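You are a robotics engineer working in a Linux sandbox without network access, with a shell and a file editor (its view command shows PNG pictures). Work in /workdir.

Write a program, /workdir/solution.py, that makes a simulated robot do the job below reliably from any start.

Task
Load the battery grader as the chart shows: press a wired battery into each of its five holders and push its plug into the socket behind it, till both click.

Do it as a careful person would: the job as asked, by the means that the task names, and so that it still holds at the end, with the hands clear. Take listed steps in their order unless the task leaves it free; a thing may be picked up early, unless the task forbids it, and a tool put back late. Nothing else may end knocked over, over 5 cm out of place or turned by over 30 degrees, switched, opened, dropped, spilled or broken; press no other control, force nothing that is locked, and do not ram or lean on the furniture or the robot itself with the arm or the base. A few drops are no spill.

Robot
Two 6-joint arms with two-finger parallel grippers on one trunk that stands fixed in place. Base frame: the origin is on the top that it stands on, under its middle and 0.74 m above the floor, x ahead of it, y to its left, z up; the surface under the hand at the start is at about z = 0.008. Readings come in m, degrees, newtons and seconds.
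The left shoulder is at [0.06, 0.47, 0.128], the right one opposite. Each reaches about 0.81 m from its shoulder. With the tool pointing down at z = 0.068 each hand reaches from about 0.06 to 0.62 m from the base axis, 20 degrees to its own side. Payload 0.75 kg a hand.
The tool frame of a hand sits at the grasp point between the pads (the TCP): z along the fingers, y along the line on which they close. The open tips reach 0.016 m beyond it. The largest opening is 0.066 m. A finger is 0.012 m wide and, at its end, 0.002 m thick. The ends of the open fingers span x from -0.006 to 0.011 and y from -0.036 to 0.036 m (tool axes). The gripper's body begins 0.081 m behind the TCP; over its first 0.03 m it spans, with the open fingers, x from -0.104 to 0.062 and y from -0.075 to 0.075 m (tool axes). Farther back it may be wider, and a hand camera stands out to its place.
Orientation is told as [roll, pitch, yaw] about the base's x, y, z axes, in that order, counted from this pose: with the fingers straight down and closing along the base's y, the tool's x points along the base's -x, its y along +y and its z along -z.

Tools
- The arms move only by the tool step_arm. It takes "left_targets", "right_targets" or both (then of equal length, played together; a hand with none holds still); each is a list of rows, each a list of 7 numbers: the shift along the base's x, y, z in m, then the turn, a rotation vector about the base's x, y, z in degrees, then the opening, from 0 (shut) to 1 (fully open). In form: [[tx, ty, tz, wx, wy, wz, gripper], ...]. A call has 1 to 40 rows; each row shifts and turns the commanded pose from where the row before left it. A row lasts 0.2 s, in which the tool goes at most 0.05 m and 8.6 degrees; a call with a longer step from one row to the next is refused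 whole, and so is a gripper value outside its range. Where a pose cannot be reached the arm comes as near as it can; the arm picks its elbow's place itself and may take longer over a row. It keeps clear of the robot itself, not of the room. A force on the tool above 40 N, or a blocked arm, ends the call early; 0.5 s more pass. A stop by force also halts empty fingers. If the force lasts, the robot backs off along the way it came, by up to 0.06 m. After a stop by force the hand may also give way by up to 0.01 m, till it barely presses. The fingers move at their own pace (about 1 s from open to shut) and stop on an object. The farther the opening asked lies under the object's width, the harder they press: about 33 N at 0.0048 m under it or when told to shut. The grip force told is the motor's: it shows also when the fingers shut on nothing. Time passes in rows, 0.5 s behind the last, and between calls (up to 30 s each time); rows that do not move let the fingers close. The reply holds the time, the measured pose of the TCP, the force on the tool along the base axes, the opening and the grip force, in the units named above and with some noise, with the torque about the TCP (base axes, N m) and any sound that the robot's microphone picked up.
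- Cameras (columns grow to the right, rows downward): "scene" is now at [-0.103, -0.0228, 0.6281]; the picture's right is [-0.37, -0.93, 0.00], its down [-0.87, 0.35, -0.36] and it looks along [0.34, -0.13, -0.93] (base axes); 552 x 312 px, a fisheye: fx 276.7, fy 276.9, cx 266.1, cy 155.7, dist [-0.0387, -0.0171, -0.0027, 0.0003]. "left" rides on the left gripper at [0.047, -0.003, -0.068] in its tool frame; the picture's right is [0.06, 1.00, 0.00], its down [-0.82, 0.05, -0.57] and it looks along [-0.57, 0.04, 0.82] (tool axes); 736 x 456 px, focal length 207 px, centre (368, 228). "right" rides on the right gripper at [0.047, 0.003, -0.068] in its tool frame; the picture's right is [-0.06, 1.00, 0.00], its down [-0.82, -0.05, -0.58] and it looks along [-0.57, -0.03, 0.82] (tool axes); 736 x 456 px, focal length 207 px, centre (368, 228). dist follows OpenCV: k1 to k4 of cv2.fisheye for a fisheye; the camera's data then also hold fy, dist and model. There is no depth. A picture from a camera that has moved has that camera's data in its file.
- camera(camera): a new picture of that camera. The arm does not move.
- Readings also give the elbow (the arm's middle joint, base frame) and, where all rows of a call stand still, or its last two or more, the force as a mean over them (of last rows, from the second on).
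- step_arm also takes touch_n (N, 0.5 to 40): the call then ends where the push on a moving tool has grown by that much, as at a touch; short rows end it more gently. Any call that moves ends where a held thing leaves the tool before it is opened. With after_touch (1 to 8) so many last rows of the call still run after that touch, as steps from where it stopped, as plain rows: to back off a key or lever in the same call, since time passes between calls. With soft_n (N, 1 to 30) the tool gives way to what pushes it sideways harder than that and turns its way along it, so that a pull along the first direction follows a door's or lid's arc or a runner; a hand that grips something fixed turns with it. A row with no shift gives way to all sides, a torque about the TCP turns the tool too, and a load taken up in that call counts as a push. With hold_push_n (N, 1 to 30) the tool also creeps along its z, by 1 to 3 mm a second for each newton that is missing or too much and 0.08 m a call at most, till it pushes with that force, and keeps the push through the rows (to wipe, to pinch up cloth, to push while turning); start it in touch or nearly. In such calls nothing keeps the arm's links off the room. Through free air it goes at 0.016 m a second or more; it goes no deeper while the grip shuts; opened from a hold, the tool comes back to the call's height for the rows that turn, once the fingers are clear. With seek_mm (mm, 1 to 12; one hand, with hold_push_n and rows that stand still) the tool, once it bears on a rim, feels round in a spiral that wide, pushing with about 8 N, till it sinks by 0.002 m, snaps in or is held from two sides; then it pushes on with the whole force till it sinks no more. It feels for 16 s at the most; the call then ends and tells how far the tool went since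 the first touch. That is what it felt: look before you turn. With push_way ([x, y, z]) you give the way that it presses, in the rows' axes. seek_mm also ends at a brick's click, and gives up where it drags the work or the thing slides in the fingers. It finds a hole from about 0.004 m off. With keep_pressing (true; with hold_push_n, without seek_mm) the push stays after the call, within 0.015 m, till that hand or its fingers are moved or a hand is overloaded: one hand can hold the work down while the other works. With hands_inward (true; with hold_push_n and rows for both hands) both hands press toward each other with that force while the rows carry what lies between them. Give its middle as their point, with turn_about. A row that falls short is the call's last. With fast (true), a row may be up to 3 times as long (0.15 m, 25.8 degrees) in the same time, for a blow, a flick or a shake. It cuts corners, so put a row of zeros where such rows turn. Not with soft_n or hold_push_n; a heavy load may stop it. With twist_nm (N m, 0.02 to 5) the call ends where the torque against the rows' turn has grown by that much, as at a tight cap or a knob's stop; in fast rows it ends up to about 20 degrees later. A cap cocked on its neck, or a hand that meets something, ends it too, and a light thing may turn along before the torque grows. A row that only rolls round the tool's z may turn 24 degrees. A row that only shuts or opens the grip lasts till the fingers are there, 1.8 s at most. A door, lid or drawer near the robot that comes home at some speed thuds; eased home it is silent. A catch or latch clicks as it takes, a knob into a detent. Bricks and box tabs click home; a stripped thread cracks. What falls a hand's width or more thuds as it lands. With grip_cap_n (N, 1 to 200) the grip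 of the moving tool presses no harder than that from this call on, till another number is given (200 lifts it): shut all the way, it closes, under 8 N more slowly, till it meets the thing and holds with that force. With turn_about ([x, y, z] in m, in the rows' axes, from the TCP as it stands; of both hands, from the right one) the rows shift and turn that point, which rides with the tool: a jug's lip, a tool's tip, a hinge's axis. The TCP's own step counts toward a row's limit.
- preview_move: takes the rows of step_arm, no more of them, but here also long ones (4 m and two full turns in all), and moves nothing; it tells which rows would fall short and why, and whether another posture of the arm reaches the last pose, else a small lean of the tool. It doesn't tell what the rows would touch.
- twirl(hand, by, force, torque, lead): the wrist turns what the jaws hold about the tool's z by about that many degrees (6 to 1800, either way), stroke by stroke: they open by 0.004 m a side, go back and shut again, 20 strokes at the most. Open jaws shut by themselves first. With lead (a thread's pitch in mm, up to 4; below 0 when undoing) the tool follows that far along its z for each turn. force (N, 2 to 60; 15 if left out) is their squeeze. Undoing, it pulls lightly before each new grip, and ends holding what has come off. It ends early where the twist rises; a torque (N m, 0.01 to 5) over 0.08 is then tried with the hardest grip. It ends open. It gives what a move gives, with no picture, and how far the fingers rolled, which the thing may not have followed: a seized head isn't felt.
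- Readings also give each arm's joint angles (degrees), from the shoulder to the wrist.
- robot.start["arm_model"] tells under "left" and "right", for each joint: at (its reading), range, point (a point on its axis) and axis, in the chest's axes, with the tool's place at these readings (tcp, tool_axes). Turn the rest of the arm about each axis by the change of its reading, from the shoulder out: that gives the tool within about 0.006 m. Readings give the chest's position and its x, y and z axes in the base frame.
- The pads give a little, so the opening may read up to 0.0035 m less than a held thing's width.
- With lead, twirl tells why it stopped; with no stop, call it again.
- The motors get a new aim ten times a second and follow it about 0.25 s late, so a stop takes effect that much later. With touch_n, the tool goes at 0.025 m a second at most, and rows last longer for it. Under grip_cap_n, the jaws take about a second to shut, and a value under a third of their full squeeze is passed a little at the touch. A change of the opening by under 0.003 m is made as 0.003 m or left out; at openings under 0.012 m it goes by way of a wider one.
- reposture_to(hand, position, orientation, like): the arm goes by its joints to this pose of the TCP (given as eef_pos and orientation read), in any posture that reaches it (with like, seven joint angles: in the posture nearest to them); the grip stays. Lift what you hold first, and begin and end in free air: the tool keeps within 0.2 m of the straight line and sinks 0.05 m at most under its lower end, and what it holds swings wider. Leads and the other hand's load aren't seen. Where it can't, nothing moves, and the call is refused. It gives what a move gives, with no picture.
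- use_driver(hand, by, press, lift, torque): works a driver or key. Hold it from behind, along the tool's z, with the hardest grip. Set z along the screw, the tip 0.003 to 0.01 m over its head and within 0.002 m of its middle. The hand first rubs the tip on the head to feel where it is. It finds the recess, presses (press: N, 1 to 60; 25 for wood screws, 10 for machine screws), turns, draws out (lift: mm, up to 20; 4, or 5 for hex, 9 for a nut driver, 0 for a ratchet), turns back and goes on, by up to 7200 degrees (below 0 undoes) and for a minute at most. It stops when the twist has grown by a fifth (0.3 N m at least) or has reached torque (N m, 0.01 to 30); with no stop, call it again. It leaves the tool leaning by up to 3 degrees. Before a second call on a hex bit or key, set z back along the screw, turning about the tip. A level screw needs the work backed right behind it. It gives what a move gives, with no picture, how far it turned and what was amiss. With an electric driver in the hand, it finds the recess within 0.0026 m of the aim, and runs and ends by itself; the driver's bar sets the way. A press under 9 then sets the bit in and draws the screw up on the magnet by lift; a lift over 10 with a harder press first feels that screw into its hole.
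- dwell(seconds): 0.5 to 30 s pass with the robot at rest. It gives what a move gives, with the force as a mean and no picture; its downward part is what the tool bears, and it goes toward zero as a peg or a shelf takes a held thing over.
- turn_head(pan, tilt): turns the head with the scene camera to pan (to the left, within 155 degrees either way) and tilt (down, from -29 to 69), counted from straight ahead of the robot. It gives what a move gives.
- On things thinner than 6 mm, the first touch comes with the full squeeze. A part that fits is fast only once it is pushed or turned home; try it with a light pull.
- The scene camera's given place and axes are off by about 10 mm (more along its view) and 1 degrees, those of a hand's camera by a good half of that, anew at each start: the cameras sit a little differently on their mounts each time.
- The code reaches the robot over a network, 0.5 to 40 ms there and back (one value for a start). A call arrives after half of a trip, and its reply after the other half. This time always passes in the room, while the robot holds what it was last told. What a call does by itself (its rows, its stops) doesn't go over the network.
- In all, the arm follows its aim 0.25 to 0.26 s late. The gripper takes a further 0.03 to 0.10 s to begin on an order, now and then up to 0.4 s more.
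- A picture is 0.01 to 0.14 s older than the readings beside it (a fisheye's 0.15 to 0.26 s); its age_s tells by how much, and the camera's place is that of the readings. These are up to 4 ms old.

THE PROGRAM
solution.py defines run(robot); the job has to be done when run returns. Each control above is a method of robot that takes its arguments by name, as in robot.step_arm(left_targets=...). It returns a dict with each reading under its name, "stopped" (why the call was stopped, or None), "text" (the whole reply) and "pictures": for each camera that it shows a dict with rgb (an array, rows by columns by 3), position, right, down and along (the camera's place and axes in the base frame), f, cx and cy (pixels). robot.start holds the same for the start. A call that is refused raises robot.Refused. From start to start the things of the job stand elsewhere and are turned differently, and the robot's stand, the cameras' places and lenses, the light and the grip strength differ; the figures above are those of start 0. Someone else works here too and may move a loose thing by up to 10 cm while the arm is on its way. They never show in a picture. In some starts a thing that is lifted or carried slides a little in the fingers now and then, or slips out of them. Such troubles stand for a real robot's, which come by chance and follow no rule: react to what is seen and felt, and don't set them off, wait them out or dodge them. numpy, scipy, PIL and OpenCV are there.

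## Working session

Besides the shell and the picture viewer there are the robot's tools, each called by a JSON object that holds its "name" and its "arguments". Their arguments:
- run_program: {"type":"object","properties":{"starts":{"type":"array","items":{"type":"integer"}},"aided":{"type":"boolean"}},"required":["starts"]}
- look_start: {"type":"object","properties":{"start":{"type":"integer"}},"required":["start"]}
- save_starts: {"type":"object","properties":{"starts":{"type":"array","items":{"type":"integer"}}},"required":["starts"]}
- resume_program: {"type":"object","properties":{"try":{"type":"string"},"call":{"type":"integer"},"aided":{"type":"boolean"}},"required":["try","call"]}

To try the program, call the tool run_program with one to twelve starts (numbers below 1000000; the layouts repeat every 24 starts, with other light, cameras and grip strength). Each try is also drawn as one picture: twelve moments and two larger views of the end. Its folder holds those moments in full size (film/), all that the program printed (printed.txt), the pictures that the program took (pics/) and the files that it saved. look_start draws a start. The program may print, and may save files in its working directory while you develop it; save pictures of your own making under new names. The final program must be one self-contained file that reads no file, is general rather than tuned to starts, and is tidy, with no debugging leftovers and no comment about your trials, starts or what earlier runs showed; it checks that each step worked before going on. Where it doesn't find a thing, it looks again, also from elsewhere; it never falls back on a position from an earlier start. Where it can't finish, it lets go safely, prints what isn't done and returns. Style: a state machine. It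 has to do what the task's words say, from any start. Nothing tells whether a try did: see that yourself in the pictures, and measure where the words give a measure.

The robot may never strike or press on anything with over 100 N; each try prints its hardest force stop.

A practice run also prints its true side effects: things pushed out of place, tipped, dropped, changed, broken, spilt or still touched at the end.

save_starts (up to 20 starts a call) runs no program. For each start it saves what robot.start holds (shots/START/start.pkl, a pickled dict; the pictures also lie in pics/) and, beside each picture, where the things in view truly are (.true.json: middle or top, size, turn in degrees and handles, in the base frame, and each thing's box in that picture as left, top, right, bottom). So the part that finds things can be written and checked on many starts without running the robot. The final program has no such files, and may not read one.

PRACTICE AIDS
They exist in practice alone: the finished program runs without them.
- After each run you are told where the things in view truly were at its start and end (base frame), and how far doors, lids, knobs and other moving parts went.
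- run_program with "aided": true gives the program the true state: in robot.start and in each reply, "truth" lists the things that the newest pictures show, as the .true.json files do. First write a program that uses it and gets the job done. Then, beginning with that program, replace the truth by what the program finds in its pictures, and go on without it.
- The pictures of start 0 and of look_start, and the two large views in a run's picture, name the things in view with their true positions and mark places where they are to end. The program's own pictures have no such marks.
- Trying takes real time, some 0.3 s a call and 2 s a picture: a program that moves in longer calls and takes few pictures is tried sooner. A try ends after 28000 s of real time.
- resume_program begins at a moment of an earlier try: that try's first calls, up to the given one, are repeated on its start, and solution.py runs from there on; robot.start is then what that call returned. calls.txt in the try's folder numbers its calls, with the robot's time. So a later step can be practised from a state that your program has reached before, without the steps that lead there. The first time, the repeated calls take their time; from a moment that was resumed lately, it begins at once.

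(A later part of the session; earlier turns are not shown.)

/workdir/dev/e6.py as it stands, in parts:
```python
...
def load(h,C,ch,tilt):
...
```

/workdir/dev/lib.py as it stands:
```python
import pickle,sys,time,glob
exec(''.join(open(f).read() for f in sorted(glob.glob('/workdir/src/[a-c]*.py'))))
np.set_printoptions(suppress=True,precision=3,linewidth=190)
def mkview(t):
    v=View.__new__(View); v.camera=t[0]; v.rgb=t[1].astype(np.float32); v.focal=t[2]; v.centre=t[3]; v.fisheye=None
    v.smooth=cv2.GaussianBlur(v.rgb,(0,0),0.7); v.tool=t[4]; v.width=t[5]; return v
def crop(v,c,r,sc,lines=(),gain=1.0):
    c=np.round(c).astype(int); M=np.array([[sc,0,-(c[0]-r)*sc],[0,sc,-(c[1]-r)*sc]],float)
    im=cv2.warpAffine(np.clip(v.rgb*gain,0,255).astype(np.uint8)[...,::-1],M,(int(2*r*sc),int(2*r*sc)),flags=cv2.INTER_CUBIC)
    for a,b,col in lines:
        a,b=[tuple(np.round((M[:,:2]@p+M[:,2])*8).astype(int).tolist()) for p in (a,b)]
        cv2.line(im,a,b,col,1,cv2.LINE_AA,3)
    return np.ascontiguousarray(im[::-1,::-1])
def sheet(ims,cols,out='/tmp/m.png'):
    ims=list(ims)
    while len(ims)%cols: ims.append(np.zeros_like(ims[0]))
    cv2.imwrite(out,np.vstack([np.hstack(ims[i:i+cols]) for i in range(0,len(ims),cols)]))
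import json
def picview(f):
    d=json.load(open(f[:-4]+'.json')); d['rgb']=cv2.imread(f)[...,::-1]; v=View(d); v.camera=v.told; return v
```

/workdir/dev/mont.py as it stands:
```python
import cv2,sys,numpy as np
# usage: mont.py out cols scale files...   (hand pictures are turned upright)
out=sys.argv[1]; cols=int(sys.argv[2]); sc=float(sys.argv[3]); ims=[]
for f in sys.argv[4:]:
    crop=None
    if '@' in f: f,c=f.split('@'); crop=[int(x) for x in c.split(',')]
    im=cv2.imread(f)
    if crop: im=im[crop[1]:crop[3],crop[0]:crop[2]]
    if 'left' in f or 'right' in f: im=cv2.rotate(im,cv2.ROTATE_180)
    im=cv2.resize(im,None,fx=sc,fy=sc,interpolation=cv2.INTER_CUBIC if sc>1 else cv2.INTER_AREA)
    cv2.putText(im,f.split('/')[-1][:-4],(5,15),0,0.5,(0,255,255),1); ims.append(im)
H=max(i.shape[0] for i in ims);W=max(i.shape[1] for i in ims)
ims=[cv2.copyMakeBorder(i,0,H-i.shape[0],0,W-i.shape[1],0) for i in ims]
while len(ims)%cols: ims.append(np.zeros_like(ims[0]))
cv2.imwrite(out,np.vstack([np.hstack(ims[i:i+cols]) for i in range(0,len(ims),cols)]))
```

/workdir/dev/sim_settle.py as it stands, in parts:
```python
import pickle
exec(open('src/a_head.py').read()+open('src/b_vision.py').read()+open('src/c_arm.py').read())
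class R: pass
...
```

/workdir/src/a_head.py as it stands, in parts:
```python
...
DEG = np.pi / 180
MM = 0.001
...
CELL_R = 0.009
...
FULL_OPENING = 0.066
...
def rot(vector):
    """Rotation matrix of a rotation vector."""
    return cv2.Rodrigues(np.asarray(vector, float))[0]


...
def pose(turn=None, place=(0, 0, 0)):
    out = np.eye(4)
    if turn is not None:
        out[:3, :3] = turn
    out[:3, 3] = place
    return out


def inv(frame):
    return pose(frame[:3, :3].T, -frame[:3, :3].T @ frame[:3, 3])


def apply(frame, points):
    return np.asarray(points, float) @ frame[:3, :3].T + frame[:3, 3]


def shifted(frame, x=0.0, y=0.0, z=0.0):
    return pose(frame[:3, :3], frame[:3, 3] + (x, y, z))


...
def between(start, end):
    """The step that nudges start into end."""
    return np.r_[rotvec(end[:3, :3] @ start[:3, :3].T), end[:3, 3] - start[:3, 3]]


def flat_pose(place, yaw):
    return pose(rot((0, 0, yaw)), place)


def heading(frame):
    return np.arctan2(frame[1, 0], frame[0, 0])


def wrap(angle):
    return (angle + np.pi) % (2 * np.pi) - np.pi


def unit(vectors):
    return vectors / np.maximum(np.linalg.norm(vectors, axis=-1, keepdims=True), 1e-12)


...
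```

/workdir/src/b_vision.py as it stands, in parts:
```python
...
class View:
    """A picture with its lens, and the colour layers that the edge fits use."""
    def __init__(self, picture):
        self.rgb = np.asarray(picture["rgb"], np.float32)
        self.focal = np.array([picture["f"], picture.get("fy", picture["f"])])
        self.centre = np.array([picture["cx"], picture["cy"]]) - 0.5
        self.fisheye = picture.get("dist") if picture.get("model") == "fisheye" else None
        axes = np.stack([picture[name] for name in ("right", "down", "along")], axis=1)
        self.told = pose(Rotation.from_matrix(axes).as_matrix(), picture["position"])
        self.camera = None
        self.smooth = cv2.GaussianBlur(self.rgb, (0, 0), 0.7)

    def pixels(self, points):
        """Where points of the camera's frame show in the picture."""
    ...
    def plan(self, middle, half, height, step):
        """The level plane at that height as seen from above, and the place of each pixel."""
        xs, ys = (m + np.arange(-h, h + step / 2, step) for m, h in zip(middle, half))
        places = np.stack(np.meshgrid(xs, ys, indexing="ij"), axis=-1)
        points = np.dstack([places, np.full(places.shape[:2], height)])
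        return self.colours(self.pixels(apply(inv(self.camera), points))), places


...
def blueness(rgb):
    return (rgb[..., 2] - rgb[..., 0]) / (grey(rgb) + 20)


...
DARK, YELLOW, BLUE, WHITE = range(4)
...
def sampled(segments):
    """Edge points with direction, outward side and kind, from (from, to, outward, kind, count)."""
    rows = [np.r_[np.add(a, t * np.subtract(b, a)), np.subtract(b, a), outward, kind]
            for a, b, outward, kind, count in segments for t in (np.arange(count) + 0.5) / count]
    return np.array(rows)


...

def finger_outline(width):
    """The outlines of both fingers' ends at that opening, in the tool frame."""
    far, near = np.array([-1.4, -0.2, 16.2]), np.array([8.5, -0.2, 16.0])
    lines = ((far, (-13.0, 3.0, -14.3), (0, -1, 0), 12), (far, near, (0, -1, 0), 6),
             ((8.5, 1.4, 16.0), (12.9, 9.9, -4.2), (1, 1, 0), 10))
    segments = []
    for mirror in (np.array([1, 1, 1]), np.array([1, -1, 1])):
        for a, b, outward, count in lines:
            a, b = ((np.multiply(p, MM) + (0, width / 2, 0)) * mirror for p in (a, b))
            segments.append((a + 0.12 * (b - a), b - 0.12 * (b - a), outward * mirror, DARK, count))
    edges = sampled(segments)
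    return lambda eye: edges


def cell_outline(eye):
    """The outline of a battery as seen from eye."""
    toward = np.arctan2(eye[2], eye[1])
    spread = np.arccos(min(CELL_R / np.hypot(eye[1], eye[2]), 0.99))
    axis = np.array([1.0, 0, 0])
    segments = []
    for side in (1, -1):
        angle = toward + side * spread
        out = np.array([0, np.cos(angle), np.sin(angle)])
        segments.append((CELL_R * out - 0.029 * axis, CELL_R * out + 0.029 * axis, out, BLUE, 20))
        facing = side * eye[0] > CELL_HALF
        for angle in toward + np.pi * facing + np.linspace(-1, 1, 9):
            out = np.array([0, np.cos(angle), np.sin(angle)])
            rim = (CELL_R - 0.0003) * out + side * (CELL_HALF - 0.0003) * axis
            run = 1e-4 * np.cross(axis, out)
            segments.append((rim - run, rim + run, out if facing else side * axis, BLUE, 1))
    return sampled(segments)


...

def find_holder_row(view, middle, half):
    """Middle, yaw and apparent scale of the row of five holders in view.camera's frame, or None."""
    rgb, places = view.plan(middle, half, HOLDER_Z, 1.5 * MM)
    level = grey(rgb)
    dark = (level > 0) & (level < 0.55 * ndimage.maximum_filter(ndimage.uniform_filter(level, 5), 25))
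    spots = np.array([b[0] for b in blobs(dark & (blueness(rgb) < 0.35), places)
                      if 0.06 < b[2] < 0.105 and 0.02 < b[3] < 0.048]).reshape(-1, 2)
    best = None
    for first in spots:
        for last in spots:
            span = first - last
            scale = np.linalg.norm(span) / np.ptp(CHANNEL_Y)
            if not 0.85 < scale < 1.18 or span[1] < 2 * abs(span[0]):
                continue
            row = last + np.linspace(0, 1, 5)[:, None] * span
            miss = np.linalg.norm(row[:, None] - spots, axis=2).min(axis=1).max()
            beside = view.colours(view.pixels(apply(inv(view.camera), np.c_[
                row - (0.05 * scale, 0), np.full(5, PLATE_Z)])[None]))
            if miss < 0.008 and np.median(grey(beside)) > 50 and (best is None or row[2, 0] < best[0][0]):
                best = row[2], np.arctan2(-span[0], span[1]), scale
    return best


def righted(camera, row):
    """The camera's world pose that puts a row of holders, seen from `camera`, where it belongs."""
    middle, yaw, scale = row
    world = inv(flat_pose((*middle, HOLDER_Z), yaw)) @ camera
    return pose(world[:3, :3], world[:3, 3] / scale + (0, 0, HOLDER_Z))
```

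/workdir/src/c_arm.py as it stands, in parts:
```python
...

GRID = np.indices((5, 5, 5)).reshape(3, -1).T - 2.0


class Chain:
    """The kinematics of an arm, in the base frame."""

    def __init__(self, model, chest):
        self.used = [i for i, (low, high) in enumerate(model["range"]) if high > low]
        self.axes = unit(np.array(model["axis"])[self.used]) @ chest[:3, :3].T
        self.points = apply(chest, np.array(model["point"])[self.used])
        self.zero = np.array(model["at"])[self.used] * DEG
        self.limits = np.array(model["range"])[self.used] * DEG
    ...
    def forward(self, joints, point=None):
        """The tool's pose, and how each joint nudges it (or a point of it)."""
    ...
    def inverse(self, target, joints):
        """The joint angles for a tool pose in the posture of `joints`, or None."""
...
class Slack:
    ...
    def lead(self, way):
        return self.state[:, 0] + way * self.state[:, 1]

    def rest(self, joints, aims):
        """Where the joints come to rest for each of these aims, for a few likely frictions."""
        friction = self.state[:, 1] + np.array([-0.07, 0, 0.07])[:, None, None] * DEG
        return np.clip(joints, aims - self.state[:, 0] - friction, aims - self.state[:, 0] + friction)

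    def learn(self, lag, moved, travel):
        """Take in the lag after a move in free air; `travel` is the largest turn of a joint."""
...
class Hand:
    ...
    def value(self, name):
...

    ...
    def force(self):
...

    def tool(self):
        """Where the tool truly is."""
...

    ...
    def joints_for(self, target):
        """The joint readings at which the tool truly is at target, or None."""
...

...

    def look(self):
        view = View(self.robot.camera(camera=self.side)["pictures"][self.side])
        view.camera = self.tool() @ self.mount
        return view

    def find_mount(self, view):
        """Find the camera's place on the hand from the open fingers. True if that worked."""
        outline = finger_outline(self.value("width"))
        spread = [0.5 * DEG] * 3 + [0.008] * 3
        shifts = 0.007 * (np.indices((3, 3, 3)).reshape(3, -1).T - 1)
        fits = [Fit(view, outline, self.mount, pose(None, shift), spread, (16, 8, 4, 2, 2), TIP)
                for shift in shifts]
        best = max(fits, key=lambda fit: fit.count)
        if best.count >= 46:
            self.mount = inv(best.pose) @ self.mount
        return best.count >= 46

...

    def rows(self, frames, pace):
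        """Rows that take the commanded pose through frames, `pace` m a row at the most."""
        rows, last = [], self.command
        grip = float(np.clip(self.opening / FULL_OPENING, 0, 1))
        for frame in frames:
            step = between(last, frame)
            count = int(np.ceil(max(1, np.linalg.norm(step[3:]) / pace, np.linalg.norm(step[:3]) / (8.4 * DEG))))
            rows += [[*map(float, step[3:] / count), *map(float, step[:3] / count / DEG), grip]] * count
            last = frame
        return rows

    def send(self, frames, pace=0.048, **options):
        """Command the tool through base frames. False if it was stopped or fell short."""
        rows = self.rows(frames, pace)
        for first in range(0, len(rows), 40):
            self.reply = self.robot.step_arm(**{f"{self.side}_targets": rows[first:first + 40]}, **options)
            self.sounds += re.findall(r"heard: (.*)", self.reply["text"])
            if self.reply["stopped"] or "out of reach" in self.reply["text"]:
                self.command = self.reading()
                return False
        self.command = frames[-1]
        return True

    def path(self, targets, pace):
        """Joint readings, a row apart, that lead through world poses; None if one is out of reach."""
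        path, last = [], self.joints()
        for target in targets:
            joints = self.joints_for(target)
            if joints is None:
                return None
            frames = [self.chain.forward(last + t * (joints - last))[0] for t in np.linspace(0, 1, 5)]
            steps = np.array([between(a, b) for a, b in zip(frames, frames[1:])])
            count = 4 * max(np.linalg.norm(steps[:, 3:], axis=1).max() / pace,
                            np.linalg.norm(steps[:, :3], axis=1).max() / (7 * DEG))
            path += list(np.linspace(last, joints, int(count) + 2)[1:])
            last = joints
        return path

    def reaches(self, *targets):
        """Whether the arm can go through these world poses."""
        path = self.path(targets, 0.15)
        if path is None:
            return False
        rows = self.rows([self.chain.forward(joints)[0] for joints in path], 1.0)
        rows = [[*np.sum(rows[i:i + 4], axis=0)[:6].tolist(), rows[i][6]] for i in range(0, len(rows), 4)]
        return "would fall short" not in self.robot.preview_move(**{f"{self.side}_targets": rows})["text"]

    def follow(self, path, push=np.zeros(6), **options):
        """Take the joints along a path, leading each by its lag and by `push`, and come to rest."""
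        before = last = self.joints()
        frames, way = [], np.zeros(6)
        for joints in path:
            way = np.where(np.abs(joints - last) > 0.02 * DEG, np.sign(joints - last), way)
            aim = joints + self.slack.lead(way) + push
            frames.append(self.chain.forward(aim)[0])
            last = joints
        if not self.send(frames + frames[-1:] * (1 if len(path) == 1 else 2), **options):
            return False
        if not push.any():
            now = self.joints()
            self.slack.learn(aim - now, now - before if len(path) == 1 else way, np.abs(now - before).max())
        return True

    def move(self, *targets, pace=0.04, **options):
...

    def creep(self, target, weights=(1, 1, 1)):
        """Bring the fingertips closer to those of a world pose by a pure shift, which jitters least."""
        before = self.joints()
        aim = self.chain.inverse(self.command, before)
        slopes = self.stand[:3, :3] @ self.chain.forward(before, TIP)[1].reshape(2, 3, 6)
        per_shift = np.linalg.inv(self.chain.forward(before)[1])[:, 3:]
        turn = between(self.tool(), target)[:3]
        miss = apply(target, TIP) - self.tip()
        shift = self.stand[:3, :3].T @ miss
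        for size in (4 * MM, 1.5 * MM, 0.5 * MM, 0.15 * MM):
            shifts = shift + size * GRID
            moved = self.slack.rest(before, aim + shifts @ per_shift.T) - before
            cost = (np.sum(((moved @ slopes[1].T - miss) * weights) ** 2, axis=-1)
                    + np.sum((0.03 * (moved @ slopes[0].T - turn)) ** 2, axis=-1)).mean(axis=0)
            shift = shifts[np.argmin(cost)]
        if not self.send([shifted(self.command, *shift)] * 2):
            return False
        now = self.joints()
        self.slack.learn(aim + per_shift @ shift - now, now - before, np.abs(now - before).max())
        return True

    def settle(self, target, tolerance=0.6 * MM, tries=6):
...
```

```bash
cd /workdir && cut -c1-420 runs/019_start3/printed.txt | head -40; cat > /tmp/a.py <<'EOF'
exec(open('/workdir/dev/lib.py').read())
D=pickle.load(open('runs/019_start3/stiff.pkl','rb'))
for tag,aim,q,w,J in D: print('%10s'%tag,'lag',(aim-q)/DEG,'tau',J.T@w,'w',w)
P=pickle.load(open('runs/010_start1/press.pkl','rb'))
for aim,q,f,m,J in P[:6]: print('lag',(aim-q)/DEG,'tau',J.T@np.r_[m,f],np.r_[m,f])
EOF
python3 /tmp/a.py
```

```text
mount True
mount True
True
(array([ 0.0202, -0.0162]), np.float64(0.03164526856569199), np.float64(1.042967329296706)) True
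True 184 [ 0.1894 -0.0852  0.1853] [-0.0539  0.2859 -0.1638] [ 0.0152  0.1286  0.1975  0.1506  2.2235 -1.2081]
True 140 [ 0.0513 -0.123  -0.0126] [ 0.2392  0.1872 -0.1361] [ 0.0147  0.1342  0.1911  0.1005  2.2212 -1.1384]
True 126 [ 0.0963 -0.1915  0.1203] [-0.1509  0.2446 -0.9176] [ 0.0085  0.1981  0.117   0.1905  2.3574 -1.2594]
dict_keys(['stopped', 'text', 'every row is in reach', 'pictures'])
every row is in reach
dict_keys(['stopped', 'text', 'left hand would fall short', 'pictures'])
left hand would fall short: row 1 (row 1: the arm would meet the robot's body; short by 0.02 m and 0.0 degrees; no clear posture reaches the last pose from here; it does with the tool turned by [-11.0, 10.0, -1.0] degrees about the base axes)
dict_keys(['stopped', 'text', 'left hand would fall short', 'pictures'])
left hand would fall short: row 1 (row 1: the arm would meet the robot's body; short by 0.1 m and 1.0 degrees; no clear posture reaches the last pose from here)
free left tip [0.1118 0.0329 0.0335] rot [ -0.0089 -29.6006   0.1644] F [-1.1 -0.2  0.9] w 0.0 g 21.3 t 29.9 []
   lag [-0.3278 -0.0452 -1.4197  0.2842  0.9827 -0.4963] tau [ 0.5786 -0.5219 -0.2302  0.0627 -0.0119  0.0104]
push 0.012 left tip [0.1194 0.034  0.0352] rot [  0.0804 -29.2272  -0.0123] F [-6.1  6.8  1.9] w 0.0 g 21.9 t 31.5 []
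   lag [-0.5545  0.7662 -2.4499  0.0923  0.8986 -0.497 ] tau [ 0.2777 -0.5261  1.492   0.2934  1.5086  0.0159]
push 0.02 left tip [0.1193 0.0314 0.0345] rot [  0.1651 -28.6947  -0.417 ] F [-11.2   8.    3.1] w 0.0 g 21.4 t 32.8 []
   lag [-1.2522  1.1263 -3.0897 -0.199   0.6478 -0.6799] tau [ 2.1791 -0.9073  2.0229  0.8367  2.1024  0.0349]
push 0.03 left tip [0.1193 0.0276 0.0333] rot [  0.3964 -27.8817  -0.9804] F [-17.3  14.1   5.1] w 0.0 g 21.3 t 34.4 []
   lag [-2.1056  1.3562 -3.4876 -0.6839  0.0135 -0.6949] tau [ 2.7861 -1.3943  3.3612  1.2052  3.6712  0.0596]
half left tip [0.1194 0.0269 0.0295] rot [ -0.2067 -29.0748  -1.0218] F [-0.8 -5.1  1.7] w 0.0 g 21.5 t 36.1 []
   lag [-1.0588 -0.3441 -1.429  -0.1386  1.1764  0.0304] tau [ 2.3281 -1.3102 -1.5326  0.3356 -0.9564 -0.0115]
back left tip [0.1154 0.0371 0.0239] rot [  0.8275 -29.0075   0.2254] F [ 2.6 -4.9 -0.8] w 0.0 g 21.9 t 37.9 []
   lag [ 0.2332 -1.0647 -1.1974  0.068   0.9708 -0.091 ] tau [ 0.597   0.048  -1.1039  0.018  -1.0051  0.0047]
free left tip [0.1122 0.1652 0.0334] rot [  0.0621 -30.2132  -0.1548] F [-1.9  3.3  0.6] w 0.0 g 22.1 t 46.0 []
   lag [-0.092   0.6717 -1.7907  0.6787  0.5429 -0.6644] tau [-0.5593 -0.0185  1.0332  0.049   0.6855 -0.0027]
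push 0.012 left tip [0.1196 0.1615 0.0327] rot [  0.0451 -29.8519  -0.504 ] F [-6.3  5.2  3.3] w 0.0 g 21.7 t 47.5 []
   lag [-0.6938  0.6333 -1.7274  0.4018  0.2248 -0.6415] tau [ 0.1742 -1.0534  1.5244  0.3108  1.2086  0.0452]
push 0.02 left tip [0.1196 0.1594 0.0312] rot [  0.255  -29.174   -0.9837] F [-15.7   8.6   7.2] w 0.0 g 21.6 t 48.9 []
   lag [-1.4443  0.927  -2.2876 -0.0379 -0.2069 -0.5692] tau [ 2.1101 -2.3322  3.0802  0.9415  2.3003  0.0508]
push 0.03 left tip [0.1194 0.1574 0.0296] rot [  0.5793 -28.2754  -1.3357] F [-23.4  14.1  11.7] w 0.0 g 21.9 t 50.4 []
   lag [-2.3604  1.3612 -3.0434 -0.5609 -0.8899 -0.7055] tau [ 2.7229 -3.7782  4.6632  1.3396  3.748   0.038 ]
half left tip [0.1194 0.157  0.0297] rot [  0.2385 -29.0245  -1.0807] F [-9.8  2.1  6.7] w 0.0 g 21.5 t 52.2 []
   lag [-1.1178 -0.0538 -0.8952 -0.6107 -0.4198  0.36  ] tau [ 2.5692 -2.6089  0.5344  0.669   0.8719  0.0166]
back left tip [0.1166 0.1643 0.0267] rot [  0.5708 -29.7326  -0.2903] F [ 2.3 -2.5 -1.4] w 0.0 g 21.4 t 53.8 []
   lag [ 0.3028 -0.838  -0.5206  0.2804  0.3494  0.1296] tau [ 0.1441  0.5059 -0.5844 -0.0526 -0.4783 -0.0234]
      free lag [-0.328 -0.045 -1.42   0.284  0.983 -0.496] tau [ 0.579 -0.522 -0.23   0.063 -0.012  0.01 ] w [ 0.01 -0.04  0.02 -1.1  -0.2   0.9 ]
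push 0.012 lag [-0.554  0.766 -2.45   0.092  0.899 -0.497] tau [ 0.278 -0.526  1.492  0.293  1.509  0.016] w [-0.03  0.    0.   -6.    6.8   1.9 ]
 push 0.02 lag [-1.252  1.126 -3.09  -0.199  0.648 -0.68 ] tau [ 2.179 -0.907  2.023  0.837  2.102  0.035] w [  0.04   0.02   0.06 -11.1    8.1    3.1 ]
 push 0.03 lag [-2.106  1.356 -3.488 -0.684  0.014 -0.695] tau [ 2.786 -1.394  3.361  1.205  3.671  0.06 ] w [  0.11   0.11   0.12 -17.2   14.2    5.1 ]
      half lag [-1.059 -0.344 -1.429 -0.139  1.176  0.03 ] tau [ 2.328 -1.31  -1.533  0.336 -0.956 -0.011] w [ 0.01  0.05 -0.01 -0.8  -5.1   1.7 ]
      back lag [ 0.233 -1.065 -1.197  0.068  0.971 -0.091] tau [ 0.597  0.048 -1.104  0.018 -1.005  0.005] w [ 0.01  0.05  0.01  2.6  -4.9  -0.8 ]
      free lag [-0.092  0.672 -1.791  0.679  0.543 -0.664] tau [-0.559 -0.019  1.033  0.049  0.685 -0.003] w [-0.01  0.01 -0.01 -1.9   3.3   0.6 ]
push 0.012 lag [-0.694  0.633 -1.727  0.402  0.225 -0.642] tau [ 0.174 -1.053  1.524  0.311  1.209  0.045] w [ 0.    0.03  0.05 -6.3   5.2   3.3 ]
 push 0.02 lag [-1.444  0.927 -2.288 -0.038 -0.207 -0.569] tau [ 2.11  -2.332  3.08   0.942  2.3    0.051] w [  0.06   0.02   0.09 -15.7    8.7    7.2 ]
 push 0.03 lag [-2.36   1.361 -3.043 -0.561 -0.89  -0.705] tau [ 2.723 -3.778  4.663  1.34   3.748  0.038] w [  0.12   0.16   0.1  -23.3   14.2   11.7 ]
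      half lag [-1.118 -0.054 -0.895 -0.611 -0.42   0.36 ] tau [ 2.569 -2.609  0.534  0.669  0.872  0.017] w [ 0.14  0.16  0.09 -9.8   2.1   6.7 ]
      back lag [ 0.303 -0.838 -0.521  0.28   0.349  0.13 ] tau [ 0.144  0.506 -0.584 -0.053 -0.478 -0.023] w [ 0.05  0.06  0.    2.3  -2.5  -1.4 ]
lag [-0.036  0.235  0.251 -0.572  0.72   0.814] tau [ 0.353 -0.991 -0.555 -0.01  -0.035 -0.06 ] [-0.02  0.07  0.06 -0.7   0.1   2.3 ]
lag [ 0.853  0.504  0.617 -0.849  0.022  1.392] tau [-0.202 -3.602 -1.836 -0.325  0.199  0.102] [-0.05  0.   -0.13 -0.8  -1.4   8.2 ]
lag [ 0.737  0.987  0.545 -0.643 -0.175  1.345] tau [-0.125 -6.275 -2.196 -0.375  1.029  0.048] [-0.24  0.2  -0.14 -3.5  -4.9  15.4 ]
lag [-0.219  1.672  0.69  -0.701 -0.833  1.542] tau [ 0.697 -8.25  -1.811 -0.312  1.842 -0.081] [-0.3   0.11 -0.03 -8.2  -8.9  20.8 ]
lag [-0.221  2.332  0.896 -0.982 -1.552  1.799] tau [  1.014 -11.693  -2.211  -0.341   2.915  -0.102] [ -0.54   0.24  -0.1  -12.4  -13.4   30.  ]
lag [-0.05   2.255  0.878 -0.844 -1.308  1.457] tau [  0.288 -11.212  -2.187  -0.362   2.691   0.096] [ -0.35   0.17  -0.24 -10.7  -13.1   28.5 ]
```

```bash
cd /workdir && python3 - <<'EOF'
import re
s=open('src/c_arm.py').read()
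s=s.replace('''GRID = np.indices((5, 5, 5)).reshape(3, -1).T - 2.0
''','''GRID = np.indices((5, 5, 5)).reshape(3, -1).T - 2.0
STIFFNESS = np.array([85.0, 240.0, 125.0, 65.0, 115.0, 30.0])  # of the joints, in N m per radian
BLOCKED_N = 16
''')
a=s.index('    def look(self):'); b=s.index('    def find_mount')
s=s[:a]+'''    def look(self):
        reply = self.robot.camera(camera=self.side)
        self.sounds += sounds_in(reply)
        view = View(reply["pictures"][self.side])
        view.camera = self.tool() @ self.mount
        view.cover = finger_cover(view, self.mount, self.value("width"))
        return view

'''+s[b:]
s=s.replace('''self.sounds += re.findall(r"heard: (.*)", self.reply["text"])''','self.sounds += sounds_in(self.reply)')
s=s.replace('''class Chain:''','''def sounds_in(reply):
    return re.findall(r"heard: (.*)", reply.get("text", ""))


class Chain:''')
a=s.index('    def path(self'); b=s.index('    def creep')
s=s[:a]+'''    def path(self, targets, pace):
        """Joint readings, a row apart, on straight lines through world poses; None if out of reach."""
        path, last = [], self.joints()
        for target in targets:
            joints = self.joints_for(target)
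            if joints is None:
                return None
            frames = [self.chain.forward(last + t * (joints - last))[0] for t in np.linspace(0, 1, 5)]
            turn = max(np.linalg.norm(between(a, b)[:3]) for a, b in zip(frames, frames[1:]))
            start, shift = frames[0][:3, 3], frames[-1][:3, 3] - frames[0][:3, 3]
            count = int(max(np.linalg.norm(shift) / pace, 4 * turn / (7 * DEG))) + 1
            for t in np.arange(1, count + 1) / count:
                curved = last + t * (joints - last)
                straight = self.chain.inverse(pose(self.chain.forward(curved)[0][:3, :3], start + t * shift), curved)
                path.append(curved if straight is None else straight)
            last = joints
        return path

    def reaches(self, *targets, stretch=0.97):
        """Whether the arm can go through these world poses."""
        path = self.path(targets, 0.1) if max(map(self.stretch, targets)) < stretch else None
        if path is None:
            return False
        keep = np.unique(np.linspace(len(path) - 1, 0, 36).round().astype(int))
        frames = [self.command] + [self.chain.forward(path[i])[0] for i in keep]
        steps = [between(a, b) for a, b in zip(frames, frames[1:])]
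        rows = [[*map(float, step[3:]), *map(float, step[:3] / DEG), self.grip_value()] for step in steps]
        try:
            return "every row is in reach" in self.robot.preview_move(**{f"{self.side}_targets": rows})["text"]
        except self.robot.Refused:
            return False

    def follow(self, path, push=np.zeros(6), pace=0.048, **options):
        """Take the joints along a path, leading each by its lag and by `push`, and come to rest."""
        before = last = self.joints()
        frames, way = [], np.zeros(6)
        for joints in path:
            way = np.where(np.abs(joints - last) > 0.02 * DEG, np.sign(joints - last), way)
            aim = joints + self.slack.lead(way) + push
            frames.append(self.chain.forward(aim)[0])
            last = joints
        if not self.send(frames + frames[-1:] * (1 if len(path) == 1 else 2), pace, **options):
            return False
        return push.any() or self._came_to_rest(aim, before, way if len(path) > 1 else None)

    def _came_to_rest(self, aim, before, way=None):
        """Learn from the lag that a move has left. False if something is in the hand's way."""
        if np.linalg.norm(self.force()) > BLOCKED_N:
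            return False
        now = self.joints()
        self.slack.learn(aim - now, now - before if way is None else way, np.abs(now - before).max())
        return True

    def move(self, *targets, pace=0.04, **options):
        """Take the tool through world poses in free air. False if that didn't work."""
        path = self.path(targets, pace)
        return path is not None and self.follow(path, **options)

    def press(self, target, force, point):
        """Aim at a world pose, and push toward it with that force at a point of the tool."""
        joints = self.joints_for(target)
        torque = self.chain.forward(self.joints(), point)[1][3:].T @ self.stand[:3, :3].T @ force
        return joints is not None and self.follow([joints], torque / STIFFNESS, pace=0.006)

    def relax(self):
        """Stop pushing, and stay."""
        self.send([self.chain.forward(self.joints() + self.slack.lead(0))[0]] * 2, 0.015)

'''+s[b:]
s=s.replace('''        if not self.send([shifted(self.command, *shift)] * 2):
            return False
        now = self.joints()
        self.slack.learn(aim + per_shift @ shift - now, now - before, np.abs(now - before).max())
        return True
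''','''        return self.send([shifted(self.command, *shift)] * 2) and self._came_to_rest(aim + per_shift @ shift, before)
''')
s=s.replace('''        grip = float(np.clip(self.opening / FULL_OPENING, 0, 1))
''','''        grip = self.grip_value()
''')
s=s.replace('''    def rows(self, frames, pace):''','''    def grip_value(self):
        return float(np.clip(self.opening / FULL_OPENING, 0, 1))

    def rows(self, frames, pace):''')
open('src/c_arm.py','w').write(s)
EOF
python3 dev/mont.py /tmp/m.png 2 0.85 runs/019_start3/pics/004_left.png runs/016_start1/pics/047_right.png runs/016_start1/pics/054_right.png runs/010_start1/pics/062_right.png
```

```text
(no output)
```

View /tmp/m.png

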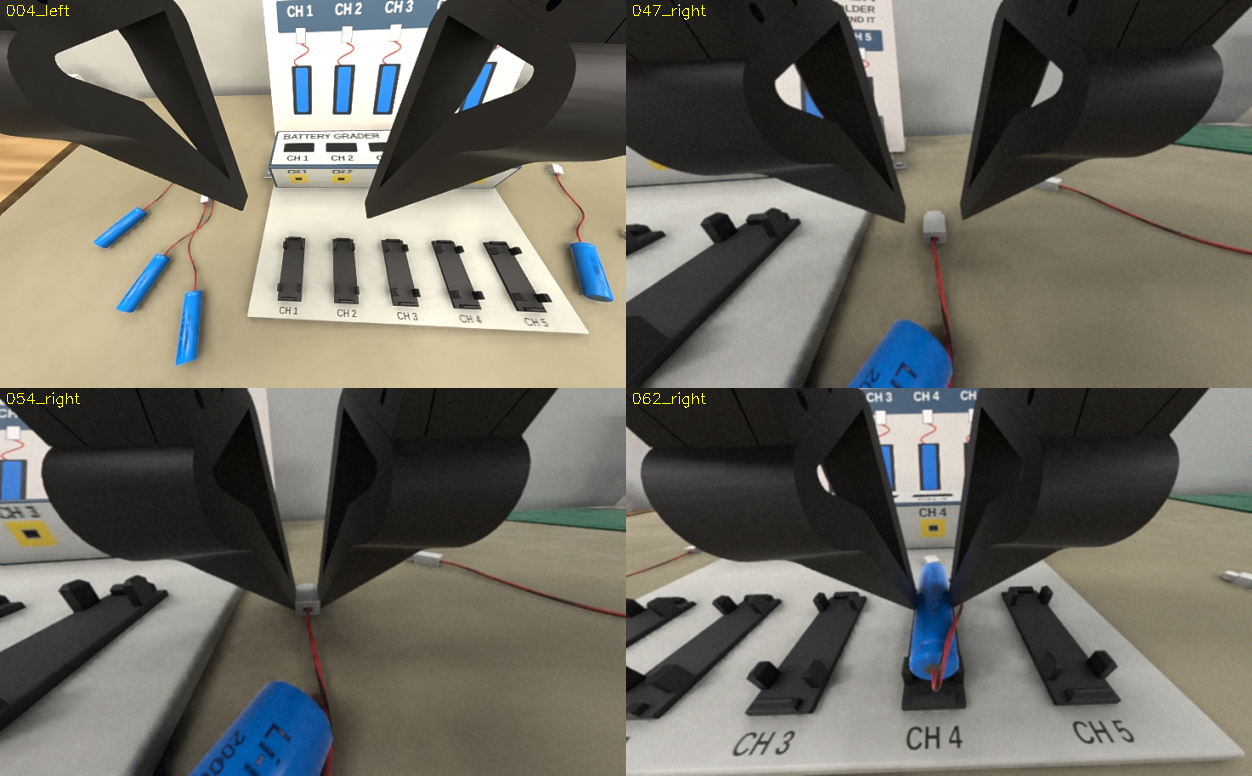

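```bash
cd /workdir && python3 - <<'EOF'
s=open('src/b_vision.py').read()
a=s.index('def finger_outline'); b=s.index('def cell_outline')
s=s[:a]+'''def finger_lines(width):
    """For each finger at that opening, in the tool frame: its inner, end and outer edge."""
    lines = np.array([[(-1.4, -0.2, 16.2), (-13.0, 3.0, -14.3)], [(-1.4, -0.2, 16.2), (8.5, -0.2, 16.0)],
                      [(8.5, 1.4, 16.0), (12.9, 9.9, -4.2)]]) * MM + (0, width / 2, 0)
    return lines, lines * (1, -1, 1)


def finger_outline(width):
    segments = []
    for side, lines in zip((1, -1), finger_lines(width)):
        for (a, b), outward, count in zip(lines, ((0, -side, 0), (0, -side, 0), (1, side, 0)), (12, 6, 10)):
            segments.append((a + 0.12 * (b - a), b - 0.12 * (b - a), outward, DARK, count))
    edges = sampled(segments)
    return lambda eye: edges


def finger_cover(view, mount, width):
    """The part of a hand's picture that its own fingers hide."""
    cover = np.zeros(view.rgb.shape[:2], np.uint8)
    for lines in finger_lines(width):
        inner, _, outer = view.pixels(apply(inv(mount), lines))
        far = [line[0] + 2000 * unit(line[1] - line[0]) for line in (inner, outer)]
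        cv2.fillConvexPoly(cover, np.round([far[0], inner[0], outer[0], far[1]]).astype(np.int32), 1)
    return cv2.dilate(cover, np.ones((5, 5), np.uint8)) > 0


'''+s[b:]
a=s.index('def find_holder_row')
s=s[:a]+'''def find_cells(view, middle, half, step):
    """Level poses of the batteries that show around a place, each either way round."""
    rgb, places = view.plan(middle, half, CELL_R, step)
    blue = np.clip((blueness(rgb) - 0.3) / 0.3, 0, 1)
    count = int(0.045 / step)
    offsets = (np.indices((2 * count + 1,) * 2).transpose(1, 2, 0) - count) * step
    yaws = np.arange(-90, 90, 6) * DEG
    scores = []
    for yaw in yaws:
        along, across = np.abs(offsets @ rot((0, 0, yaw))[:2, :2]).transpose(2, 0, 1)
        inside = (along < 0.03) & (across < 0.007)
        around = (along < 0.043) & (across < 0.018) & ((along > 0.036) | (across > 0.012))
        scores.append(cv2.filter2D(blue, -1, inside / inside.sum() - 0.7 * around / around.sum()))
    score, best = np.max(scores, axis=0), np.argmax(scores, axis=0)
    cells = []
    while score.max() > 0.45:
        peak = np.unravel_index(np.argmax(score), score.shape)
        cells.append(flat_pose((*places[peak], CELL_R), yaws[best[peak]]))
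        along, across = np.abs((places - places[peak]) @ cells[-1][:2, :2]).transpose(2, 0, 1)
        score[(along < 0.05) & (across < 0.015)] = 0
    return cells


'''+s[a:]
s=s.replace("        self.camera = None\n","        self.camera = None\n        self.cover = np.zeros(self.rgb.shape[:2], bool)\n")
open('src/b_vision.py','w').write(s)
EOF
cat > dev/t4.py <<'EOF'
exec(open('/workdir/dev/lib.py').read())
for s in range(24):
    st=pickle.load(open(f'shots/{s}/start.pkl','rb')); v=View(st['pictures']['scene']); v.camera=v.told
    row=find_holder_row(v,(0.28,0),(0.3,0.4)); v.camera=righted(v.camera,row)
    T=[t for t in json.load(open(f'shots/{s}/pics/000_scene.true.json'))['things'] if t['name']=='wired battery']
    t0=time.time(); cs=find_cells(v,(-0.1,0),(0.33,0.62),2*MM); out=[]
    for c in cs:
        p=c[:2,3]+row[0]; t=min(T,key=lambda t:np.linalg.norm(t['centre'][:2]-p)); d=np.linalg.norm(t['centre'][:2]-p)
        out.append('%2d/%3d'%(d*1000,wrap(2*(heading(c)-(t['yaw']+90)*DEG))/2/DEG) if d<0.04 else 'EXTRA'+str(p))
    print(s,len(cs),out,round(time.time()-t0,2))
EOF
python3 dev/t4.py
```

```text
0 5 ['24/  0', '24/ -1', '26/  3', '25/  1', '25/  4'] 0.28
1 5 ['17/  4', '16/ -1', '17/  2', '16/ -5', '17/ -1'] 0.23
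2 5 [' 4/  1', ' 7/ -2', ' 5/  2', ' 4/  0', ' 7/ -4'] 0.24
3 5 ['15/  1', '14/  1', '14/  1', '14/  2', '15/  4'] 0.23
4 5 ['13/ -2', '16/  0', '15/  1', '16/  2', '16/  1'] 0.23
5 5 ['13/  0', '15/ -1', '13/ -1', '16/ -4', '13/  4'] 0.23
6 5 ['15/  1', '14/  0', '16/  2', '16/  0', '13/  2'] 0.23
7 5 [' 6/ -1', ' 7/ -4', ' 8/ -2', ' 8/  1', ' 9/  1'] 0.25
8 6 ['11/ -2', '13/  2', '13/  4', '11/ -3', '11/ -3', '33/ 81'] 0.27
9 5 [' 7/ -2', ' 9/ -2', ' 7/ -1', ' 9/ -3', ' 9/ -1'] 0.24
10 5 ['16/ -1', '18/  4', '20/  1', '21/  0', '22/  0'] 0.23
11 8 ['18/  3', '20/  0', '20/  2', '19/ -1', '20/ -3', '11/ 86', '34/ 86', ' 5/ 86'] 0.24
12 5 [' 6/  2', ' 4/  0', ' 6/ -2', ' 4/  2', ' 4/ -3'] 0.23
13 5 [' 6/ -3', ' 8/  1', ' 7/ -1', ' 5/  1', ' 9/  0'] 0.23
14 5 ['29/  3', '29/  0', '30/  1', '29/ -1', '28/  5'] 0.23
15 5 [' 5/  0', ' 5/  0', ' 4/  3', ' 4/ -1', ' 3/  0'] 0.23
16 5 ['10/ -2', '13/  1', '13/ -4', '13/  1', '17/  0'] 0.26
17 5 ['12/ -2', '10/  1', '12/  2', '14/  0', '11/  0'] 0.23
18 5 [' 6/ -1', ' 4/ -1', ' 6/  4', ' 6/ -4', ' 6/  0'] 0.24
19 5 ['10/ -1', ' 9/ -3', ' 9/  3', ' 8/ -1', '10/  0'] 0.24
20 6 ['20/ -2', '20/  2', '20/  0', '22/ -4', '21/  1', '19/ 67'] 0.25
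21 5 [' 8/  2', ' 7/  0', ' 7/  0', ' 8/ -2', ' 9/ -1'] 0.24
22 5 [' 4/  3', ' 5/  1', ' 7/ -1', ' 5/ -3', ' 5/  0'] 0.23
23 5 ['20/ -3', '22/  2', '21/  2', '22/  2', '22/  2'] 0.23
```

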